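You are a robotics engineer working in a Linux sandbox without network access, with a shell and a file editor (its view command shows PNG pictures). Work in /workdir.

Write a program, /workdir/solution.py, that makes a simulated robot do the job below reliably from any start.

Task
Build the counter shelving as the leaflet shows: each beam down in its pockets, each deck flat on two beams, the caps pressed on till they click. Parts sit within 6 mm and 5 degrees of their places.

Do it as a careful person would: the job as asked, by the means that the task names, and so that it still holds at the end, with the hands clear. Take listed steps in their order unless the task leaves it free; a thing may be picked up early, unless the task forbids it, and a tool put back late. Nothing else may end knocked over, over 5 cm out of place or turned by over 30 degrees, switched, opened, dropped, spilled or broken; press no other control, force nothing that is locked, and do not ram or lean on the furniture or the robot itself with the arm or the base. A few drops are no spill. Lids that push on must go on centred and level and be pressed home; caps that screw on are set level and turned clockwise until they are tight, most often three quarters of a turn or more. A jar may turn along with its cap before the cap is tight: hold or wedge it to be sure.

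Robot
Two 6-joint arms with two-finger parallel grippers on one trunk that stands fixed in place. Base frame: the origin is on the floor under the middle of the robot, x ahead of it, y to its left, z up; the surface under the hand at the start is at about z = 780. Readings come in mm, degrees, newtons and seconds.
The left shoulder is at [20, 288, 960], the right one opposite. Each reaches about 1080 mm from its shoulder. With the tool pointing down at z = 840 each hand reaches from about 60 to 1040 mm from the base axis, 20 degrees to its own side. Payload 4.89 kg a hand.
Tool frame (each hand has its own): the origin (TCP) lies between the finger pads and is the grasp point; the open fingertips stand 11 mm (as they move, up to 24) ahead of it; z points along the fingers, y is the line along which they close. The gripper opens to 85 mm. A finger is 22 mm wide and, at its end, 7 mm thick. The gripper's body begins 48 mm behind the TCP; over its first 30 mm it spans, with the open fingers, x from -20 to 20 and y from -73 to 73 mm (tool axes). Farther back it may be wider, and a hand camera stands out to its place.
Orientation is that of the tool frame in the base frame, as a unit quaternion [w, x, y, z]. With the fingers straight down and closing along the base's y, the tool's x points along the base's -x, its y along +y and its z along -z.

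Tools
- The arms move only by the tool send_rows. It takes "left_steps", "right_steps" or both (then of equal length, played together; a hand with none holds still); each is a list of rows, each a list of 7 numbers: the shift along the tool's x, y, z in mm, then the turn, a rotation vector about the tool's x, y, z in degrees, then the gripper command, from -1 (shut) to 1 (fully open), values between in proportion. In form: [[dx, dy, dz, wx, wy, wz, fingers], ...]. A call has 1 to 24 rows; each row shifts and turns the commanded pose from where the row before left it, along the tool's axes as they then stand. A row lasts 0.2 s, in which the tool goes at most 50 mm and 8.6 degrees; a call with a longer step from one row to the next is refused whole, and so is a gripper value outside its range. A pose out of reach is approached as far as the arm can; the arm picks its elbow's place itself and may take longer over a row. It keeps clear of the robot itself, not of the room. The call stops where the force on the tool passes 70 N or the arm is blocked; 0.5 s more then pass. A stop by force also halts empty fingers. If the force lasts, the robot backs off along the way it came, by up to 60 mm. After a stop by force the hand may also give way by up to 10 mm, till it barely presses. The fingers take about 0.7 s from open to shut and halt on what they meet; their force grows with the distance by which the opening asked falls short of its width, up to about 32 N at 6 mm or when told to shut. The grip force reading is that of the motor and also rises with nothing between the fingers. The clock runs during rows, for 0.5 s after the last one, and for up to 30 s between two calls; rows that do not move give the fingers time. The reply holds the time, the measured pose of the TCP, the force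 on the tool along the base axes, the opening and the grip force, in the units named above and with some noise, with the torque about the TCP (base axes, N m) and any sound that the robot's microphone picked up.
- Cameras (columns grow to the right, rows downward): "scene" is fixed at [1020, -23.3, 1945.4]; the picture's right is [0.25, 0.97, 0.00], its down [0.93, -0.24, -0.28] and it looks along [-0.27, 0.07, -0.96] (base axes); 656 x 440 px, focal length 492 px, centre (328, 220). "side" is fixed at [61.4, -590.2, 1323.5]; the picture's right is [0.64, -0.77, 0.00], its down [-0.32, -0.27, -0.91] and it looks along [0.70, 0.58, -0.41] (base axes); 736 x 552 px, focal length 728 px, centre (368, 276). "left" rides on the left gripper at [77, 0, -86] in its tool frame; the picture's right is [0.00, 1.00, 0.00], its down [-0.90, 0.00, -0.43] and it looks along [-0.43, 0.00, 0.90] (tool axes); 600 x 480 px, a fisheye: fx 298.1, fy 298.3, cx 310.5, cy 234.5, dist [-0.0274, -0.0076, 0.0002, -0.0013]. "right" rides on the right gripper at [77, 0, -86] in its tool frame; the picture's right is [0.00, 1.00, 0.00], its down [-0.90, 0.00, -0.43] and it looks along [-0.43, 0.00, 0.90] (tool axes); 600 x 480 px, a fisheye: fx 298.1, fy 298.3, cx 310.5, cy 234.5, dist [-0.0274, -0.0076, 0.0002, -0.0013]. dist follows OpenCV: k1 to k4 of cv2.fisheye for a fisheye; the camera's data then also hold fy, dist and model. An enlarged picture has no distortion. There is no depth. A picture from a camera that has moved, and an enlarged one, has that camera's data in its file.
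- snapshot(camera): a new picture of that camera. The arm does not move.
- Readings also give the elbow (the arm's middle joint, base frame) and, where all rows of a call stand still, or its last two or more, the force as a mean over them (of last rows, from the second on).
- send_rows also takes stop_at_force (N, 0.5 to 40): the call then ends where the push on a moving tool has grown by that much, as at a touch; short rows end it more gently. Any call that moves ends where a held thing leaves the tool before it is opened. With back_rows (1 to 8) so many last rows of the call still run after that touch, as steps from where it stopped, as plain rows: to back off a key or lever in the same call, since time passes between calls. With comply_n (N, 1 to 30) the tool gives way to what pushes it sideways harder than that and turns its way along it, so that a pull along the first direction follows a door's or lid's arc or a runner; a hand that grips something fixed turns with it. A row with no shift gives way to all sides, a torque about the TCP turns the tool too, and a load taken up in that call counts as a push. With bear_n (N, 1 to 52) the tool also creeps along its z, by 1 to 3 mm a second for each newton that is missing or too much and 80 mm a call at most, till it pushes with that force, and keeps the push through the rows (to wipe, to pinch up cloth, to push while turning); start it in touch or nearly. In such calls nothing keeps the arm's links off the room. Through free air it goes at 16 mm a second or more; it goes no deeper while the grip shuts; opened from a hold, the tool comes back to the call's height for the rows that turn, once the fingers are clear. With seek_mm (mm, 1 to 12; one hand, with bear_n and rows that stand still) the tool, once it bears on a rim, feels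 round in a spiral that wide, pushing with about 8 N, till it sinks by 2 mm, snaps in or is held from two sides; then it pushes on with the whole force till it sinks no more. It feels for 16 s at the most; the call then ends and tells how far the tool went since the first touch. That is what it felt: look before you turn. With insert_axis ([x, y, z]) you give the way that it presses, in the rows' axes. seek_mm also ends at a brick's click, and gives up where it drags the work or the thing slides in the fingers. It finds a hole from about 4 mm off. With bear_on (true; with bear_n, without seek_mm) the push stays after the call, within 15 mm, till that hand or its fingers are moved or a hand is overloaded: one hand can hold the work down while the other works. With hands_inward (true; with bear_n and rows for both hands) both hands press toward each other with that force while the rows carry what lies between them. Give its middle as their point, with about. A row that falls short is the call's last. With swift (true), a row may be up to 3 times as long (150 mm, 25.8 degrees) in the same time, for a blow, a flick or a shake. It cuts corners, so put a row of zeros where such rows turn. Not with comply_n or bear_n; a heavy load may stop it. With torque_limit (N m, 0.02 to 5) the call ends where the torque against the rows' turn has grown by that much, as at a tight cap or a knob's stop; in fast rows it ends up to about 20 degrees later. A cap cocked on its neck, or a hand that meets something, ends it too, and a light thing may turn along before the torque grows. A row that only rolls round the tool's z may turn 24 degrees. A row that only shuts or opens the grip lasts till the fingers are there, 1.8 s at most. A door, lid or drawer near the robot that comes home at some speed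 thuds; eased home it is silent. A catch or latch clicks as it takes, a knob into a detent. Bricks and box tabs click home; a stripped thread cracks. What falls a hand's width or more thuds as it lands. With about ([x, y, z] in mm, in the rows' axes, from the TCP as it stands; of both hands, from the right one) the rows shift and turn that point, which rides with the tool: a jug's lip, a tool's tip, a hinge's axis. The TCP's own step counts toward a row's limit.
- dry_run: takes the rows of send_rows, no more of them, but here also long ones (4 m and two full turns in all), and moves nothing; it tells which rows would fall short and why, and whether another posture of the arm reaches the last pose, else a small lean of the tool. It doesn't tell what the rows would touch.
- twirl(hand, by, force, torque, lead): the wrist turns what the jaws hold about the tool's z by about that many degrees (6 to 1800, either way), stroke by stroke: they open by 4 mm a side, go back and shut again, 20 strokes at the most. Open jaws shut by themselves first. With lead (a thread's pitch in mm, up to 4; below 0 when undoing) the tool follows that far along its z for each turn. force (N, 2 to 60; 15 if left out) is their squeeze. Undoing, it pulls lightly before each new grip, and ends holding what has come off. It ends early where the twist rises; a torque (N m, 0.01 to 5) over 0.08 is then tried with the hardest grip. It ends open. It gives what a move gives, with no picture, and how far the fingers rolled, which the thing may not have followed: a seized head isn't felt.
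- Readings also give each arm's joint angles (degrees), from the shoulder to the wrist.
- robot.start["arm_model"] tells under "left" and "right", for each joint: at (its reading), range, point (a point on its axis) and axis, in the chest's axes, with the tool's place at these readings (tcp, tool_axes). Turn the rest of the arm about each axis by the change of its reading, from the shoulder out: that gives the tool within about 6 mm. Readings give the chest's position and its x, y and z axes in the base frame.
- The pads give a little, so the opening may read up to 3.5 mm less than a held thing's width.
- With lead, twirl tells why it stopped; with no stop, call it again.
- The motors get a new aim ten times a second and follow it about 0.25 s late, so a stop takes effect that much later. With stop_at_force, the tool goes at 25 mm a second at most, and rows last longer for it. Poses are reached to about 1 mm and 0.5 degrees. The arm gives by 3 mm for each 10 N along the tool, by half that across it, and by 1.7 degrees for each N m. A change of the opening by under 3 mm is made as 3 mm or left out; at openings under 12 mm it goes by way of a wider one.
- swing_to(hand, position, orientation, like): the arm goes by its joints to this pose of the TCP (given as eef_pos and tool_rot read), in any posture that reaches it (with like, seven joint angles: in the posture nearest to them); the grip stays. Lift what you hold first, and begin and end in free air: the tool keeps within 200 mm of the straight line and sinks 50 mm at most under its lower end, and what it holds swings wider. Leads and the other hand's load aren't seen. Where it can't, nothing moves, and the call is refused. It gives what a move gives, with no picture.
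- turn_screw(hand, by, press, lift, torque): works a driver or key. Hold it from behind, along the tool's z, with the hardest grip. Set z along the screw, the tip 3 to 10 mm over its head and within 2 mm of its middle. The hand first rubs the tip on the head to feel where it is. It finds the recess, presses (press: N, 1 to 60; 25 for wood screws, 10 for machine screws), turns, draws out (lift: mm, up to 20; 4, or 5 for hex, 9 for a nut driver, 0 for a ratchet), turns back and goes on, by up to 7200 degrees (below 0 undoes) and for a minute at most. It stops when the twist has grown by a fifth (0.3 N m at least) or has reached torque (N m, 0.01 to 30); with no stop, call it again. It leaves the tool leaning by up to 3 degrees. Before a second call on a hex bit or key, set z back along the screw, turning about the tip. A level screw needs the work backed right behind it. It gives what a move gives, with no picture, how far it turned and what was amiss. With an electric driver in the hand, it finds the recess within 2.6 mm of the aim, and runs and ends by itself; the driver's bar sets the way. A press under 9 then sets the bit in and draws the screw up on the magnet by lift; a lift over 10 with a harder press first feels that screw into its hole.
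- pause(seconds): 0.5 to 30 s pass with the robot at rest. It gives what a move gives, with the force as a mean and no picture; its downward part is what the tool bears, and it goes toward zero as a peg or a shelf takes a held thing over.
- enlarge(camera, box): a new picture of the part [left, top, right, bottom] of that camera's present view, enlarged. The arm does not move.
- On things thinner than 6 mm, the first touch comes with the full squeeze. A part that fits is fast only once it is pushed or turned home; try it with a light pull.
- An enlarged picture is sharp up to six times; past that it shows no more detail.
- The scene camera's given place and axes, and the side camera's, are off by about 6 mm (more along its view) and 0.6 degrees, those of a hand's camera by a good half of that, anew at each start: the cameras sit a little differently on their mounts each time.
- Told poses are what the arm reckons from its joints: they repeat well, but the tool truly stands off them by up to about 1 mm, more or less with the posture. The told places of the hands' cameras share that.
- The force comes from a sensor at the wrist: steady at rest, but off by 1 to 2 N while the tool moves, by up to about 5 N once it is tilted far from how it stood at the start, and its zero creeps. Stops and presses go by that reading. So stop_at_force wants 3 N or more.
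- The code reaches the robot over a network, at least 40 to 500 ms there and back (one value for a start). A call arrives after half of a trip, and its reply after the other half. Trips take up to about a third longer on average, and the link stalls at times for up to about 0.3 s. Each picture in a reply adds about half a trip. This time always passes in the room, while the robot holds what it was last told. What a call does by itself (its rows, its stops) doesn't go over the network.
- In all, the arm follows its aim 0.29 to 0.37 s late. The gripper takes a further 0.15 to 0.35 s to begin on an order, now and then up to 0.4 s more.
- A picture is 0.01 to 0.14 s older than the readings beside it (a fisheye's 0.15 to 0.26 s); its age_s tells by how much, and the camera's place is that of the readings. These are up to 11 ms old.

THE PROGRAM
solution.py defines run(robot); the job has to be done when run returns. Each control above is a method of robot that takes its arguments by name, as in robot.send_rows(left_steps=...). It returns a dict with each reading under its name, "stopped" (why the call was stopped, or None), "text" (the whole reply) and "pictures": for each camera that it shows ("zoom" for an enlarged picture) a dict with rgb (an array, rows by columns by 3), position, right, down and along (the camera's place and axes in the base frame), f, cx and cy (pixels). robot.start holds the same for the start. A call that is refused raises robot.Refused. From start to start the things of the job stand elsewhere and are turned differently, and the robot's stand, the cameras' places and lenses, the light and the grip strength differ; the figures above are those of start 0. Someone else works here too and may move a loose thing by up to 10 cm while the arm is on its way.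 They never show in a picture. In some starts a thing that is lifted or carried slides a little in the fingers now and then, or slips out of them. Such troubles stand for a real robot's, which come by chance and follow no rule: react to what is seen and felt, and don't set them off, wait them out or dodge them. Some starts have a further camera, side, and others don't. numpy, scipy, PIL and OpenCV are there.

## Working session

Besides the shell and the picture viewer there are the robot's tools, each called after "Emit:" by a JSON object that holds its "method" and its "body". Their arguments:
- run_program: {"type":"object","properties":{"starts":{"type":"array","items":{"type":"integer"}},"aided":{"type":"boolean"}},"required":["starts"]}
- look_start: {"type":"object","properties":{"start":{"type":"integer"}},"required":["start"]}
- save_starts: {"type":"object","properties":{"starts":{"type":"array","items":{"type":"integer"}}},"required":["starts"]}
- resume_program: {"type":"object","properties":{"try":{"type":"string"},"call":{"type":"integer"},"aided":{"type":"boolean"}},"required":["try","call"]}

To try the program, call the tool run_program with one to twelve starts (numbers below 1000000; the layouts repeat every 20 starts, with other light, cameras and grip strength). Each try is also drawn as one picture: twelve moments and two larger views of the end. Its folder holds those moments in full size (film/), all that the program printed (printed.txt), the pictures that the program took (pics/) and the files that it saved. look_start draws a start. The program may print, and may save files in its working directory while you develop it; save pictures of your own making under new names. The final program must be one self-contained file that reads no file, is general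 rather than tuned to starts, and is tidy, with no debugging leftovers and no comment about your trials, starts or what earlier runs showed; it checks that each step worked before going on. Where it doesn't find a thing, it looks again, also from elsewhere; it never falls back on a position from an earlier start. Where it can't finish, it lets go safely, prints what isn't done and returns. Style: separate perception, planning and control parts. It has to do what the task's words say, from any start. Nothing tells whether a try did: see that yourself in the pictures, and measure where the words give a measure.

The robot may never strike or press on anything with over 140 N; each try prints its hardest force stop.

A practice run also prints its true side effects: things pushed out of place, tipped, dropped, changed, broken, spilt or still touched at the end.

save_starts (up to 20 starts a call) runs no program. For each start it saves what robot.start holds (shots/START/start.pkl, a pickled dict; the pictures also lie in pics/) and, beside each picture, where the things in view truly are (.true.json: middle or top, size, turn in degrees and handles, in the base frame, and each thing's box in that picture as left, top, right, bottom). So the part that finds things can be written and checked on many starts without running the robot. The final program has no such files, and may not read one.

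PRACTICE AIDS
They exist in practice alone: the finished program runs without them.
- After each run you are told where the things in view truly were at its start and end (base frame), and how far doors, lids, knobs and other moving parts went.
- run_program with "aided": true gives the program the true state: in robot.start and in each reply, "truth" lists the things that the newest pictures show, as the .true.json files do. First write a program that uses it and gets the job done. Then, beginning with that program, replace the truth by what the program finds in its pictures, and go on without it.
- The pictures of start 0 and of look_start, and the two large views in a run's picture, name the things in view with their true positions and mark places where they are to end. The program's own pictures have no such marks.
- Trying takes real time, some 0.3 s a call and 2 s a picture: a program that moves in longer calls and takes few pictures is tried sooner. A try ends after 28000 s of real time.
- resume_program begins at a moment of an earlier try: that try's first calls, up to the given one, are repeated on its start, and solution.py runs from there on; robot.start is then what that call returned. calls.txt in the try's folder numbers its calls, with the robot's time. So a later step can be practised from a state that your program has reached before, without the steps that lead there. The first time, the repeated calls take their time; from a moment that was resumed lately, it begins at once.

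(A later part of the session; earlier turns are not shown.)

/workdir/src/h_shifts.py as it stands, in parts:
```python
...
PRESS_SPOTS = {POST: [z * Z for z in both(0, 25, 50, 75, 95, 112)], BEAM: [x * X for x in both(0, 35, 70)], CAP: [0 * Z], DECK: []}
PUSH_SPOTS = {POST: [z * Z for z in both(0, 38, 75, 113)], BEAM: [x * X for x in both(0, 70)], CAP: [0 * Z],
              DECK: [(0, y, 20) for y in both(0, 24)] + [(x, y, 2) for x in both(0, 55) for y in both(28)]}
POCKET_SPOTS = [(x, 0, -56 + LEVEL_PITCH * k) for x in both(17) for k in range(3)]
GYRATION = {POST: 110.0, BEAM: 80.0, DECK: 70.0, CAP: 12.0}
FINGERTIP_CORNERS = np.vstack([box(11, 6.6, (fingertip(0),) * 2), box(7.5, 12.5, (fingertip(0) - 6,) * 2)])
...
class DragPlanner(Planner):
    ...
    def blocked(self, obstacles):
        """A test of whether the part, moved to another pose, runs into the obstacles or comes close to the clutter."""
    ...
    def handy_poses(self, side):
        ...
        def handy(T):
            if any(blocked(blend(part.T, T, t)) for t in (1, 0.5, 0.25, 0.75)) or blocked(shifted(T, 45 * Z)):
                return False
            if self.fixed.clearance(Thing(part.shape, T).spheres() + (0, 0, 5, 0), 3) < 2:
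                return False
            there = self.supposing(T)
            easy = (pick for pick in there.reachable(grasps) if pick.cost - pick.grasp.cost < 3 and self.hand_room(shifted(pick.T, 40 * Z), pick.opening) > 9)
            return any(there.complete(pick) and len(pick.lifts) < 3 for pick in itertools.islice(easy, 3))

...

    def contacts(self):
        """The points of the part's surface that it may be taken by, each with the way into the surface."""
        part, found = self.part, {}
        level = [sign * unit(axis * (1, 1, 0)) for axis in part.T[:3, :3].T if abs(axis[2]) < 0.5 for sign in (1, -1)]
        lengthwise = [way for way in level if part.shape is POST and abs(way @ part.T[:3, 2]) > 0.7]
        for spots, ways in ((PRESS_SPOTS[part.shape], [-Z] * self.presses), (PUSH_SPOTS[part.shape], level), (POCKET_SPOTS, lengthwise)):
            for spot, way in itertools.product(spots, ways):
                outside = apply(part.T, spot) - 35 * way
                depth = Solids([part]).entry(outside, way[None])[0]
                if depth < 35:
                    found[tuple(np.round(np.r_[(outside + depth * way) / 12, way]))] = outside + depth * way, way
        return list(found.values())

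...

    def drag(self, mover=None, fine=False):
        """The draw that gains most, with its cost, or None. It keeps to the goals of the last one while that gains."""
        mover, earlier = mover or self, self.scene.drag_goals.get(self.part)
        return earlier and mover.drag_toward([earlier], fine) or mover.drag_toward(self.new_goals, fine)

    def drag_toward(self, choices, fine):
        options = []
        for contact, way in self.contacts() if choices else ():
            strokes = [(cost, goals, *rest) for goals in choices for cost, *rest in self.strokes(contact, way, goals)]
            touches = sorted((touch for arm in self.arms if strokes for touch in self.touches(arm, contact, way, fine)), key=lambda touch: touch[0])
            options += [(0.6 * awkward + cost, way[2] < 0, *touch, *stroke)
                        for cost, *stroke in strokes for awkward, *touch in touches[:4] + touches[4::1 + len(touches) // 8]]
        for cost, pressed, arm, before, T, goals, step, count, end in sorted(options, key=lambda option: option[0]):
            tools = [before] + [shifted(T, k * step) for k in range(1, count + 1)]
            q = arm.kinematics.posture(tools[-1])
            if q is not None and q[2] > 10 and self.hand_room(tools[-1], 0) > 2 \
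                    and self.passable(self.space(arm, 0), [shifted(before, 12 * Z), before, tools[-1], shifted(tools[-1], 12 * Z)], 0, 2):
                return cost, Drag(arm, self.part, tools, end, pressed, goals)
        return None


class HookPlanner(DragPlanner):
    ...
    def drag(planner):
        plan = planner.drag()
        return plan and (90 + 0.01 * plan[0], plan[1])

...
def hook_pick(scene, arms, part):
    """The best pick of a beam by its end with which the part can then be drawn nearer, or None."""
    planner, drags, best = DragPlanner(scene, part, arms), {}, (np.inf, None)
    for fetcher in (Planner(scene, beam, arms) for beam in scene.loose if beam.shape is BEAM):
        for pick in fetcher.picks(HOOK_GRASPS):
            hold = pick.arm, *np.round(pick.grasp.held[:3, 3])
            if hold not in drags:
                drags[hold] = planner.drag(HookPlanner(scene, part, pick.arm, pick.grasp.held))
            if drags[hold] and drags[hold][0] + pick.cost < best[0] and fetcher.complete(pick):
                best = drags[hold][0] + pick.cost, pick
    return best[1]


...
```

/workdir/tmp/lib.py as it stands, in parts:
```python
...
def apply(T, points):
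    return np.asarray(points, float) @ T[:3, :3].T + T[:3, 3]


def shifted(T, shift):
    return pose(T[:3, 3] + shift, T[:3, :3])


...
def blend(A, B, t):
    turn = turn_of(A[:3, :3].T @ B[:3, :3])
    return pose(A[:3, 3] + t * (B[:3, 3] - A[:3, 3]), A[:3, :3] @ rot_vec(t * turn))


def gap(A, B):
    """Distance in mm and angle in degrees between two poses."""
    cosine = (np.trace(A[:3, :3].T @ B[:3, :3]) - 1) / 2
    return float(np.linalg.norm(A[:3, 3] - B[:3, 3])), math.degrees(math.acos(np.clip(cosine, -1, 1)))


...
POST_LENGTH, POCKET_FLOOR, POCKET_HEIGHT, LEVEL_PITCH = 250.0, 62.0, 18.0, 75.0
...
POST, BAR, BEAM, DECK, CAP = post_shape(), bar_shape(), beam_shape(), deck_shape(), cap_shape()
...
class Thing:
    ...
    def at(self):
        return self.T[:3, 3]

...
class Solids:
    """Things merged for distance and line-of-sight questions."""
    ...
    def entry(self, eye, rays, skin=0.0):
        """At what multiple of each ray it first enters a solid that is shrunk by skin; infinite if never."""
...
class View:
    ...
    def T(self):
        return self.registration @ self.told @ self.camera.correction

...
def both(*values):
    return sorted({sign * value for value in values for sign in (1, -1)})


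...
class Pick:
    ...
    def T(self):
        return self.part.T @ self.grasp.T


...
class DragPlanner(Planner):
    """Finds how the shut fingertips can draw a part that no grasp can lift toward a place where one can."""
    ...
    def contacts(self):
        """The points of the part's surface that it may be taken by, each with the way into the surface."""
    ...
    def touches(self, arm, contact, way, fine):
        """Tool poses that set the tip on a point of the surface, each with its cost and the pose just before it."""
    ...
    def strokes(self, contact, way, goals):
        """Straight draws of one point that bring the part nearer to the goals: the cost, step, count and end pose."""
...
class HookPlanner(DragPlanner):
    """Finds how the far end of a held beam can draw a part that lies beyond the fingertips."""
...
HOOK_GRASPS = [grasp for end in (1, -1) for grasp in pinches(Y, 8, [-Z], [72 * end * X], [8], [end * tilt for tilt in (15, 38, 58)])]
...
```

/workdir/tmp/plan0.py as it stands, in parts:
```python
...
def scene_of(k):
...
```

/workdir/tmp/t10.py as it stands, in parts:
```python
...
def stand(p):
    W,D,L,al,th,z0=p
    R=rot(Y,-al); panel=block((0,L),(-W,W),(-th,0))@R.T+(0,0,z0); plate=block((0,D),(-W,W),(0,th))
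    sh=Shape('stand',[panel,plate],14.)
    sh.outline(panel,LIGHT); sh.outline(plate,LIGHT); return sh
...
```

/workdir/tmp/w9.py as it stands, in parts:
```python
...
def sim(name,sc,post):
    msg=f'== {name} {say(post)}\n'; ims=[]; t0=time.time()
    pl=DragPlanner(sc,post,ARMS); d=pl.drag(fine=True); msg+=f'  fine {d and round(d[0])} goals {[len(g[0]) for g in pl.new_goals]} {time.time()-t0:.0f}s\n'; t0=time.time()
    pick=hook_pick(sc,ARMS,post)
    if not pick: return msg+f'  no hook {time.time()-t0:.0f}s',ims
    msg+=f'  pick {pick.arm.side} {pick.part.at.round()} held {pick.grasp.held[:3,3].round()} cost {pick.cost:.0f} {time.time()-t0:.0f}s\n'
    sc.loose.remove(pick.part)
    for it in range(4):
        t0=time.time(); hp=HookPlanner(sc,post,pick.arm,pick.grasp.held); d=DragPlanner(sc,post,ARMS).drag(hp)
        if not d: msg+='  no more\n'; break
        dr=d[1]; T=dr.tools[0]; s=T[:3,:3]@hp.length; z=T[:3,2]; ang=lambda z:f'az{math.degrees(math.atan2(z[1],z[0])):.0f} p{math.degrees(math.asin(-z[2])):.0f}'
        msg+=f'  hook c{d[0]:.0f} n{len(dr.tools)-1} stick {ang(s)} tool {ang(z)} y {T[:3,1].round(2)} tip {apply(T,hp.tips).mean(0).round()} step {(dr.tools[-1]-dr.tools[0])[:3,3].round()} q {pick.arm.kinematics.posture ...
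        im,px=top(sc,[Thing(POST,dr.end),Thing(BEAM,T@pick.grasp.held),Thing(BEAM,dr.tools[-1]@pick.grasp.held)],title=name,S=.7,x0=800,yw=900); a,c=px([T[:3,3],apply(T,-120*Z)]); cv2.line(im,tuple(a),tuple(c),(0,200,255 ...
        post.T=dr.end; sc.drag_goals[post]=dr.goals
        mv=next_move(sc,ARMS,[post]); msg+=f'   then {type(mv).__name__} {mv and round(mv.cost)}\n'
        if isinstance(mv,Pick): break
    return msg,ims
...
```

```bash
cd /workdir/tmp; cat > w11.py <<'E'
from w9 import *
sc=scene_of(19); posts=[t for t in sc.loose if t.shape is POST]; keep=max(posts,key=lambda p:p.at[1] if p.at[0]>960 else -1e3)
sc.loose=[t for t in sc.loose if t.shape is not POST or t is keep]
pl=DragPlanner(sc,keep,ARMS); print([g[0].round() for g in pl.new_goals]); print(apply(sc.stand.T,[(192,-210,0),(192,210,0),(180,-126,0),(123,-126,208)]).round(),apply(keep.T,[(0,0,125),(0,0,-125)]).round())
ang=lambda z:f'az{math.degrees(math.atan2(z[1],z[0])):.0f} p{math.degrees(math.asin(-z[2])):.0f}'
for c,w in pl.contacts():
    if c[1]>-40: continue
    st=[min([s[0] for s in pl.strokes(c,w,g)],default=None) for g in pl.new_goals]
    t=sorted(pl.touches(ARMS[0],c,w,True),key=lambda t:t[0]); m=f'{c.round()} {w.round(1)} strokes {st} bare {len(t)} {t and (round(t[0][0]),ang(t[0][3][:3,2]))}'
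    if not w[2]:
      for g in HOOK_GRASPS[:6]:
        hp=HookPlanner(sc,keep,ARMS[0],g.held); t=sorted(hp.touches(ARMS[0],c,w,True),key=lambda t:t[0]); m+=f' | {len(t)} {t and (round(t[0][0]),ang(t[0][3][:3,:3]@hp.length))}'
    print(m,flush=True)
E
export OMP_NUM_THREADS=1; timeout 560 python3 w11.py
```

```text
[array([[ 753.,  143.,  799., -103.],
       [ 753.,  183.,  799.,  -63.],
       [ 959.,  380., 1153.,  220.]]), array([[ 753.,  143.,  799., -103.],
       [ 753.,  103.,  799., -143.],
       [1037.,  -96.,  995., -344.]])]
[[ 965. -154.  781.]
 [ 928.  264.  782.]
 [ 957.  -71.  793.]
 [1159.  -53.  867.]] [[ 989. -104.  787.]
 [ 963.  144.  787.]]
[984. -55. 794.] [-0. -0. -1.] strokes [np.float64(169.66334181172837), np.float64(150.07363981755157)] bare 0 []
[986. -74. 794.] [-0. -0. -1.] strokes [np.float64(170.13241306021234), np.float64(150.34082832889962)] bare 0 []
[988. -91. 794.] [-0. -0. -1.] strokes [np.float64(170.62309003434868), np.float64(150.5467946739186)] bare 0 []
[974. -56. 787.] [1.  0.1 0. ] strokes [None, None] bare 0 [] | 0 [] | 0 [] | 0 [] | 0 [] | 0 [] | 0 []
[994. -54. 787.] [-1.  -0.1 -0. ] strokes [None, None] bare 0 [] | 4 (22, 'az96 p22') | 5 (22, 'az96 p22') | 6 (22, 'az96 p22') | 6 (22, 'az96 p22') | 7 (22, 'az96 p22') | 7 (22, 'az96 p22')
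[978. -93. 787.] [1.  0.1 0. ] strokes [None, None] bare 0 [] | 0 [] | 0 [] | 0 [] | 0 [] | 0 [] | 0 []
[998. -91. 787.] [-1.  -0.1 -0. ] strokes [None, None] bare 0 [] | 13 (14, 'az109 p22') | 17 (13, 'az94 p22') | 31 (10, 'az79 p50') | 30 (10, 'az79 p50') | 36 (7, 'az79 p22') | 32 (7, 'az79 p22')
[ 989. -104.  787.] [-0.1  1.  -0. ] strokes [np.float64(167.06874336381227), None] bare 6 (15, 'az84 p35') | 23 (1, 'az109 p22') | 21 (1, 'az109 p22') | 40 (1, 'az109 p22') | 35 (1, 'az109 p22') | 37 (3, 'az79 p50') | 32 (2, 'az94 p36')
[968. -64. 787.] [ 0.1 -1.   0. ] strokes [None, np.float64(150.55004254254425)] bare 0 [] | 0 [] | 0 [] | 0 [] | 0 [] | 0 [] | 0 []
[970. -86. 787.] [-0.1  1.  -0. ] strokes [np.float64(171.65163679126854), None] bare 0 [] | 1 (18, 'az110 p70') | 1 (28, 'az110 p70') | 10 (16, 'az95 p70') | 7 (18, 'az110 p70') | 10 (9, 'az110 p70') | 7 (16, 'az95 p70')
[1002.  -61.  787.] [ 0.1 -1.   0. ] strokes [None, np.float64(150.94728813860775)] bare 0 [] | 0 [] | 0 [] | 0 [] | 0 [] | 0 [] | 0 []
[1004.  -83.  787.] [-0.1  1.  -0. ] strokes [np.float64(173.04459145811106), None] bare 15 (8, 'az80 p35') | 20 (1, 'az110 p22') | 24 (1, 'az110 p22') | 40 (1, 'az95 p50') | 38 (1, 'az95 p50') | 43 (1, 'az65 p22') | 39 (1, 'az65 p22')
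```

```bash
cd /workdir; python3 - <<'E'
p='src/h_shifts.py'; s=open(p).read()
s=s.replace('''POCKET_SPOTS = [(x, 0, -56 + LEVEL_PITCH * k) for x in both(17) for k in range(3)]
''','''POCKET_SPOTS = [(x, 0, z + LEVEL_PITCH * k) for x in both(17) for z in (-62, -50) for k in range(3)]
END_SPOTS = [(x, 0, z) for x in both(5) for z in both(118)]
''')
s=s.replace('''    def contacts(self):''','''    def contacts(self, fine):''')
s=s.replace('''        lengthwise = [way for way in level if part.shape is POST and abs(way @ part.T[:3, 2]) > 0.7]
        for spots, ways in ((PRESS_SPOTS[part.shape], [-Z] * self.presses), (PUSH_SPOTS[part.shape], level), (POCKET_SPOTS, lengthwise)):
            for spot, way in itertools.product(spots, ways):
                outside = apply(part.T, spot) - 35 * way
                depth = Solids([part]).entry(outside, way[None])[0]
                if depth < 35:
                    found[tuple(np.round(np.r_[(outside + depth * way) / 12, way]))] = outside + depth * way, way
''','''        down = [-Z] * self.presses
        rays = [*itertools.product(PRESS_SPOTS[part.shape], down), *itertools.product(PUSH_SPOTS[part.shape], level)]
        if fine and part.shape is POST:
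            lengthwise = [way for way in level if abs(way @ part.T[:3, 2]) > 0.7]
            rays += [*itertools.product(POCKET_SPOTS + END_SPOTS, down), *itertools.product(POCKET_SPOTS, lengthwise)]
        for spot, way in rays:
            outside = apply(part.T, spot) - 35 * way
            depth = Solids([part]).entry(outside, way[None])[0]
            if depth < 35:
                found[tuple(np.round(np.r_[(outside + depth * way) / 8, way]))] = outside + depth * way, way
''')
s=s.replace("self.contacts() if choices","self.contacts(fine) if choices")
s=s.replace('''            if any(blocked(blend(part.T, T, t)) for t in (1, 0.5, 0.25, 0.75)) or blocked(shifted(T, 45 * Z)):
                return False
''','''            shares = np.linspace(1, 0, 2 + int(gap(part.T, T)[0] / 10), endpoint=False)
            if blocked(T) or blocked(shifted(T, 45 * Z)) or any(blocked(blend(part.T, T, t)) for t in (0.5, 0.25, *shares)):
                return False
''')
s=s.replace("planner.drag(HookPlanner(scene, part, pick.arm, pick.grasp.held))","planner.drag(True, HookPlanner(scene, part, pick.arm, pick.grasp.held))")
s=s.replace("def drag(self, mover=None, fine=False):","def drag(self, fine=False, mover=None):")
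open(p,'w').write(s)
E
cd tmp; sed -i 's/pl.contacts()/pl.contacts(True)/' w11.py; sed -i 's/\.drag(hp)/.drag(True,hp)/' w9.py; ./build.sh tmp/dev.py; export OMP_NUM_THREADS=1; timeout 560 python3 w11.py | cut -c1-150
```

```text
[array([[ 959.,  380., 1153.,  220.]]), array([[1037.,  -96.,  995., -344.]])]
[[ 965. -154.  781.]
 [ 928.  264.  782.]
 [ 957.  -71.  793.]
 [1159.  -53.  867.]] [[ 989. -104.  787.]
 [ 963.  144.  787.]]
[984. -55. 794.] [-0. -0. -1.] strokes [np.float64(136.58300826609224), np.float64(68.73080127068431)] bare 0 []
[986. -74. 794.] [-0. -0. -1.] strokes [np.float64(175.56231043205096), np.float64(68.7097179225479)] bare 0 []
[988. -91. 794.] [-0. -0. -1.] strokes [np.float64(186.7153108438535), np.float64(68.56629713585002)] bare 0 []
[974. -56. 787.] [1.  0.1 0. ] strokes [np.float64(195.21628351448976), np.float64(194.25631505255942)] bare 0 [] | 0 [] | 0 [] | 0 [] | 0 [] | 0 [] |
[994. -54. 787.] [-1.  -0.1 -0. ] strokes [None, None] bare 0 [] | 4 (22, 'az96 p22') | 5 (22, 'az96 p22') | 6 (22, 'az96 p22') | 6 (22, 'az96 p22') |
[978. -93. 787.] [1.  0.1 0. ] strokes [np.float64(201.8752516318147), np.float64(193.55487762566705)] bare 0 [] | 0 [] | 0 [] | 0 [] | 0 [] | 0 [] | 
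[998. -91. 787.] [-1.  -0.1 -0. ] strokes [None, None] bare 0 [] | 13 (14, 'az109 p22') | 17 (13, 'az94 p22') | 31 (10, 'az79 p50') | 30 (10, 'az79 p5
[ 989. -104.  787.] [-0.1  1.  -0. ] strokes [np.float64(161.983615536105), None] bare 6 (15, 'az84 p35') | 23 (1, 'az109 p22') | 21 (1, 'az109 p22') 
[968. -69. 793.] [-0. -0. -1.] strokes [np.float64(131.1794659279569), np.float64(78.22820835808024)] bare 0 []
[970. -81. 793.] [-0. -0. -1.] strokes [np.float64(136.81200625857838), np.float64(77.25345586886209)] bare 0 []
[1002.  -66.  793.] [-0. -0. -1.] strokes [np.float64(202.55527293451055), np.float64(62.46856391155393)] bare 0 []
[1003.  -78.  793.] [-0. -0. -1.] strokes [np.float64(201.55709679294563), np.float64(63.004610492323735)] bare 0 []
[983. -98. 794.] [-0. -0. -1.] strokes [np.float64(174.31879583764655), np.float64(70.49036274885799)] bare 2 (30, 'az84 p35')
[993. -97. 794.] [-0. -0. -1.] strokes [np.float64(210.30407745494983), np.float64(66.72952117524198)] bare 2 (14, 'az79 p35')
[968. -64. 787.] [ 0.1 -1.   0. ] strokes [None, np.float64(36.75827813883819)] bare 0 [] | 0 [] | 0 [] | 0 [] | 0 [] | 0 [] | 0 []
[970. -86. 787.] [-0.1  1.  -0. ] strokes [np.float64(134.97560981444963), None] bare 0 [] | 1 (18, 'az110 p70') | 1 (28, 'az110 p70') | 10 (16, 'az95
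[1002.  -61.  787.] [ 0.1 -1.   0. ] strokes [None, np.float64(14.802502515115378)] bare 0 [] | 0 [] | 0 [] | 0 [] | 0 [] | 0 [] | 0 []
[1004.  -83.  787.] [-0.1  1.  -0. ] strokes [np.float64(228.65876324332393), None] bare 15 (8, 'az80 p35') | 20 (1, 'az110 p22') | 24 (1, 'az110 p22'
```

```bash
cd /workdir; cat src/d_camera.py src/e_fit.py
```

```text
# ---------------------------------------------------------------- perception: pictures

class Camera:
    """A camera's lens, and the correction to its told place."""

    def __init__(self, picture):
        self.f = np.array([picture["f"], picture.get("fy", picture["f"])])
        self.centre = np.array([picture["cx"], picture["cy"]])
        self.dist = picture["dist"] if picture.get("model") == "fisheye" else None
        self.size = np.array(picture["rgb"].shape[1::-1])
        self.correction = np.eye(4)
        self.table_tone = None

    def pixels(self, points):
        """Where points in the camera's frame fall in its plain picture."""
        if self.dist is None:
            return self.centre + self.f * points[:, :2] / np.maximum(points[:, 2:], 1e-3)
        off = np.maximum(np.linalg.norm(points[:, :2], axis=1), 1e-9)
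        angle = np.minimum(np.arctan2(off, points[:, 2]), 1.2)
        bent = angle * (1 + sum(k * angle ** (2 * i + 2) for i, k in enumerate(self.dist)))
        return self.centre + self.f * points[:, :2] * (bent / off)[:, None]

    def crop(self, points, least=100):
        """The box to enlarge so as to show these points, or None if they are out of view."""
        uv = self.pixels(points)
        uv = uv[(np.linalg.norm(uv - self.centre, axis=1) < 260) & (uv[:, 1] < 410)]
        if len(uv) < 0.2 * len(points):
            return None
        low, high = np.clip(uv.min(0) - 6, 0, self.size), np.clip(uv.max(0) + 6, 0, self.size)
        half = np.maximum(high - low, least) / 2
        middle = np.clip((low + high) / 2, half, self.size - half)
        return [int(v) for v in (*(middle - half), *(middle + half))]


def camera_pose(picture):
    axes = np.column_stack([picture["right"], picture["down"], picture["along"]])
    return pose(picture["position"], Rotation.from_matrix(axes).as_matrix())


class View:
    """An enlarged (pinhole) picture, with the parts of the robot that stood in its way."""

    def __init__(self, picture, camera, blockers=(), opening=None):
        self.rgb, self.camera, self.blockers, self.opening = picture["rgb"], camera, list(blockers), opening
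        self.f, self.centre = picture["f"], np.array([picture["cx"], picture["cy"]]) - 0.5
        self.told, self.registration = camera_pose(picture), np.eye(4)
        self.size = np.array(self.rgb.shape[1::-1])
        self.layers = {}

    @property
    def T(self):
        return self.registration @ self.told @ self.camera.correction

    @property
    def eye(self):
        return self.T[:3, 3]

    def blurred(self, blur):
        if blur not in self.layers:
            self.layers[blur] = cv2.GaussianBlur(self.rgb.astype(np.float32), (0, 0), blur) + 10
        return self.layers[blur]

    def project(self, points):
        """Pixels and depths of points in the base frame."""
        local = apply(inv(self.T), points)
        depth = np.maximum(local[..., 2], 1e-3)
        return self.centre + self.f * local[..., :2] / depth[..., None], depth

    def contains(self, uv, border=3):
        return np.all((uv >= border) & (uv < self.size - border), axis=-1)

    def local_rays(self, uv):
        rays = np.column_stack([(np.asarray(uv) - self.centre) / self.f, np.ones(len(uv))])
        return rays / np.linalg.norm(rays, axis=1, keepdims=True)

    def rays(self, uv):
        return self.local_rays(uv) @ self.T[:3, :3].T

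    def on_level(self, uv, z):
        rays = self.rays(uv)
        return self.eye + rays * ((z - self.eye[2]) / np.minimum(rays[:, 2:], -1e-3))

    def depths(self, things, coarse=4):
        """Depth at which each pixel meets one of the things."""
        grid = np.stack(np.meshgrid(*(np.arange(coarse / 2, n, coarse) for n in self.size)), -1)
        rays = np.dstack([(grid - self.centre) / self.f, np.ones(grid.shape[:2])]) @ self.T[:3, :3].T
        solids = Solids(things)
        depths = np.minimum([solids.entry(self.eye, row) for row in rays], 1e5).astype(np.float32)
        depths = cv2.erode(depths, np.ones((2, 2), np.uint8))
        return cv2.resize(depths, tuple(self.size), interpolation=cv2.INTER_NEAREST)

    def covered(self, things):
        """Mask of the pixels that show these things."""
        mask = np.zeros(self.rgb.shape[:2], np.uint8)
        for thing in things:
            for solid in thing.shape.solids:
                corners = apply(thing.T, solid)
                corners = (corners[:, None] + np.linspace(0, 0.5, 4)[:, None, None, None]
                           * (corners[None] - corners[:, None])).reshape(-1, 3)
                uv, depth = self.project(corners)
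                if (depth > 12).sum() > 3:
                    hull = cv2.convexHull(np.clip(uv[depth > 12], -5000, 5000).round().astype(np.int32))
                    cv2.fillConvexPoly(mask, hull, 1)
        return mask


def sample(image, uv):
    """Image values at sub-pixel places, in an array of any shape."""
    flat = np.asarray(uv, np.float32).reshape(-1, 2)
    padded = np.vstack([flat, np.zeros((-len(flat) % 512, 2), np.float32)]).reshape(-1, 512, 2)
    values = cv2.remap(image, padded, None, cv2.INTER_LINEAR, borderMode=cv2.BORDER_REPLICATE)
    return values.reshape(-1, *image.shape[2:])[:len(flat)].reshape(*uv.shape[:-1], *image.shape[2:])


# ---------------------------------------------------------------- perception: fitting shapes to edges

class Sighting:
    """The edge points of a thing that one view should show, matched to the edges in its picture."""

    def __init__(self, view, thing, hiders):
        self.view = view
        edges, R = thing.shape.edges, thing.T[:3, :3]
        points = apply(thing.T, edges[:, :3])
        uv, depth = view.project(points)
        sight = (view.eye - points) @ R
        sight /= np.linalg.norm(sight, axis=1, keepdims=True)
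        one, two = (sight * edges[:, 6:9]).sum(1), (sight * edges[:, 9:12]).sum(1)
        shown = np.where(edges[:, 18] > 0, one * two < 0, np.minimum(one, two) > np.where(one == two, 0.25, 0)) & view.contains(uv, 4) & (depth > 25)
        shown &= (edges[:, 19] == 0) | (edges[:, 19] * one * view.f / depth > 3)
        shown &= np.abs((sight * edges[:, 3:6]).sum(1)) < 0.96
        shown[shown] = ~hiders.hide(view.eye, points[shown])
        self.edges = edges[shown]

    def match(self, T, reach):
        """Looks up to reach (mm) across each edge. Sets the offsets (mm), their weights and their gradients."""
        view, edges, R = self.view, self.edges, T[:3, :3]
        self.points = apply(T, edges[:, :3])
        uv, depth = view.project(self.points)
        along = view.project(self.points + edges[:, 3:6] @ R.T)[0] - uv
        outward = view.project(self.points + edges[:, 12:15] @ R.T)[0] - uv
        along /= np.maximum(np.linalg.norm(along, axis=1, keepdims=True), 1e-9)
        normal = along[:, ::-1] * (1, -1)
        normal *= np.where((normal * outward).sum(1) < 0, -1, 1)[:, None]
        self.pixel = float(np.median(depth)) / view.f
        span = max(reach / self.pixel, 2.0)
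        step = max(span / 10, 0.7)
        offsets = np.arange(-math.ceil(span / step) - 2, math.ceil(span / step) + 3) * step
        places = uv[:, None] + offsets[:, None] * normal[:, None]
        image = view.blurred(0.7 if step < 1.2 else 1.5)
        sideways = along[:, None] * min(1.2 / self.pixel, 4.0)
        profile = sum(sample(image, places + k * sideways) for k in (-1, 0, 1))
        profile = np.log(profile) if span > 5 else profile / profile.mean(1, keepdims=True)
        change = profile[:, :-2] - profile[:, 2:]
        contrast = edges[:, None, 15:18]
        response = np.where(contrast.any(2), (change * contrast).sum(2), np.abs(change).mean(2))
        peak = (response[:, 1:-1] >= response[:, :-2]) & (response[:, 1:-1] > response[:, 2:])
        strength = np.maximum(response[:, 1:-1], 0) * peak
        strength = strength ** 2 / (strength ** 2 + 0.06 ** 2) * strength ** 0.3
        best = np.argmax(strength * (1 - 0.5 * (offsets[2:-2] / offsets[-1]) ** 2), axis=1)
        rows = np.arange(len(best))
        before, top, after = (response[rows, best + k] for k in range(3))
        fraction = np.clip(0.5 * (before - after) / np.minimum(before - 2 * top + after, -1e-9), -0.5, 0.5)
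        self.weight = peak[rows, best] * np.maximum(top, 0) ** 2 / (top ** 2 + 0.06 ** 2)
        self.offset = (offsets[best + 2] + fraction * step) * depth / view.f
        slope = -((uv - view.centre) * normal).sum(1, keepdims=True) / view.f
        self.gradient = np.hstack([normal, slope]) @ view.T[:3, :3].T

    def jacobian(self, centre):
        """Change of the offsets with a shift (mm) of the thing and a turn (degrees) about the centre."""
        return np.hstack([self.gradient, np.cross(self.points - centre, self.gradient) * (math.pi / 180)])


def sightings_of(thing, views, others):
    points = apply(thing.T, thing.shape.edges[::3, :3])
    found = [Sighting(view, thing, Solids([thing, *others, *view.blockers])) for view in views
             if view.contains(view.project(points)[0]).any()]
    return [s for s in found if len(s.edges) >= 4]


def shown_edges(thing, views, others):
    return sum(len(s.edges) for s in sightings_of(thing, views, others))


FREE = np.array([30.0, 30.0, 30.0, 20.0, 20.0, 20.0])


def fit(thing, views, others=(), reaches=(6, 3, 1.5, 1), slack=FREE):
    """Moves a thing till its edges lie on those in the views.

    slack tells how far it may shift (mm) along and turn (degrees) about its own axes. The result's
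    score is the share of its visible edge points that were found; its support is their number."""
    T, sightings = thing.T, []
    for stage, reach in enumerate(reaches):
        if stage % 2 == 0:
            sightings = sightings_of(Thing(thing.shape, T), views, others)
        if not sightings:
            return Thing(thing.shape, thing.T, 0.0)
        for s in sightings:
            s.match(T, reach)
        J = np.vstack([s.jacobian(T[:3, 3]) for s in sightings])
        J = np.hstack([J[:, :3] @ T[:3, :3], J[:, 3:] @ T[:3, :3]])
        offset, weight = (np.concatenate([getattr(s, name) for s in sightings]) for name in ("offset", "weight"))
        noise = np.concatenate([np.full(len(s.offset), math.hypot(0.25, 0.6 * s.pixel)) for s in sightings])
        back = inv(T) @ thing.T
        pull, step = np.r_[back[:3, 3], turn_of(back[:3, :3])] / slack ** 2, np.zeros(6)
        for scale in np.geomspace(max(reach, 1.0), max(reach / 4, 0.4), 5):
            w = weight / (1 + ((offset - J @ step) / np.maximum(scale, noise)) ** 2) ** 2 / (3 * noise) ** 2
            step = np.linalg.solve((J.T * w) @ J + np.diag(slack ** -2.0), (J.T * w) @ offset + pull)
        T = T @ pose(step[:3], rot_vec(step[3:]))
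    found = weight * np.exp(-0.5 * ((offset - J @ step) / (1.8 * noise)) ** 2)
    return Thing(thing.shape, T, float(found.sum() / (len(found) + 3)), float(found.sum()))


def slid(thing, views, others, axis, shifts):
    """The shift along one of its axes at which most of a thing's cross edges are met, and their number."""
    counts = np.zeros(len(shifts))
    for s in sightings_of(thing, views, others):
        edges = s.edges[np.abs(s.edges[:, 3:6] @ axis) < 0.8]
        if len(edges):
            s.edges = np.tile(edges, (len(shifts), 1))
            s.edges[:, :3] += np.repeat(shifts, len(edges))[:, None] * axis
            s.match(thing.T, 2.0)
            counts += (s.weight * np.exp(-0.5 * (s.offset / 1.5) ** 2)).reshape(len(shifts), -1).sum(1) - 0.3 * len(edges)
    return counts.max(), Thing(thing.shape, thing.T @ pose(shifts[counts.argmax()] * axis))


def best_fit(guesses, views, others=(), reaches=(6, 3, 1.5, 1), slack=FREE):
    return max((fit(guess, views, others, reaches, slack) for guess in guesses), key=lambda thing: thing.score)


# ---------------------------------------------------------------- perception: camera calibration

def ray_gaps(eye_a, rays_a, eye_b, rays_b):
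    """How far two rays pass each other, and their lengths to that place."""
    across, base = np.cross(rays_a, rays_b), eye_b - eye_a
    square = np.maximum((across ** 2).sum(1), 1e-9)
    lengths = [(np.cross(base, rays) * across).sum(1) / square for rays in (rays_b, rays_a)]
    return (base * across).sum(1) / np.sqrt(square), *lengths


def feature_pairs(views):
    """Pixels that show the same spot in two views."""
    sift, matcher, features, pairs = cv2.SIFT_create(1200, contrastThreshold=0.015), cv2.BFMatcher(), [], []
    for view in views:
        clear = 1 - cv2.dilate(view.covered(view.blockers), np.ones((15, 15), np.uint8))
        points, marks = sift.detectAndCompute(cv2.cvtColor(view.rgb, cv2.COLOR_RGB2GRAY), clear)
        features.append((np.array([p.pt for p in points]) - 0.25, marks))
    for (a, (uv_a, marks_a)), (b, (uv_b, marks_b)) in itertools.combinations(zip(views, features), 2):
        if min(len(uv_a), len(uv_b)) < 10 or np.linalg.norm(a.eye - b.eye) < 60:
            continue
        good = [(m.queryIdx, m.trainIdx) for m, n in matcher.knnMatch(marks_a, marks_b, k=2) if m.distance < 0.75 * n.distance]
        if len(good) >= 8:
            at_a, at_b = uv_a[[i for i, _ in good]], uv_b[[j for _, j in good]]
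            miss, *lengths = ray_gaps(a.eye, a.rays(at_a), b.eye, b.rays(at_b))
            keep = np.flatnonzero((np.abs(miss) < 20) & (np.min(lengths, 0) > 120) & (np.max(lengths, 0) < 800))
            keep = keep[::1 + len(keep) // 60]
            if len(keep) >= 6:
                pairs.append((a, at_a[keep], b, at_b[keep]))
    return pairs


def finger_offset(views):
    """Where the TCP lies in the frame of the camera that took these views, all with the hand wide open."""
    steady = copy.copy(views[0])
    steady.rgb, steady.told = np.mean([view.rgb for view in views], 0), CAMERA_MOUNT
    steady.layers, steady.blockers = {}, []
    shape = finger_shape()
    guesses = [Thing(shape, pose(shift)) for shift in itertools.product((-5, 0, 5), (-4, 0, 4), (-6, 0, 6))]
    fingers = best_fit(guesses, [steady], reaches=(4, 3, 2, 1, 0.6), slack=np.array([8, 8, 8, 0.02, 0.02, 0.02]))
    if fingers.score < 0.5:
        raise Trouble("a hand's camera doesn't show its fingers")
    return apply(inv(steady.T), fingers.at - 7 * Z)


def calibrate(views):
    """Corrects the cameras' told places, so that the views agree with each other and with the fingers."""
    cameras = list(dict.fromkeys(view.camera for view in views))
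    seen = [finger_offset([view for view in views if view.camera is camera]) for camera in cameras]
    told, pairs = apply(inv(CAMERA_MOUNT), -7 * Z), feature_pairs(views)

    def misses(turns):
        for camera, turn, offset in zip(cameras, turns.reshape(-1, 3), seen):
            camera.correction = pose(told - rot_vec(turn) @ offset, rot_vec(turn))
        terms = [turns * 1.5]
        for a, at_a, b, at_b in pairs:
            miss, length_a, length_b = ray_gaps(a.eye, a.rays(at_a), b.eye, b.rays(at_b))
            terms.append(miss * 900 / np.clip(length_a + length_b, 500, 2000))
        return np.concatenate(terms)

    turns = np.full(3 * len(cameras), 1e-3)
    for scale in (3.0, 1.0, 0.6):
        turns = optimize.least_squares(misses, turns, loss="cauchy", f_scale=scale, max_nfev=20).x
    misses(turns)
```

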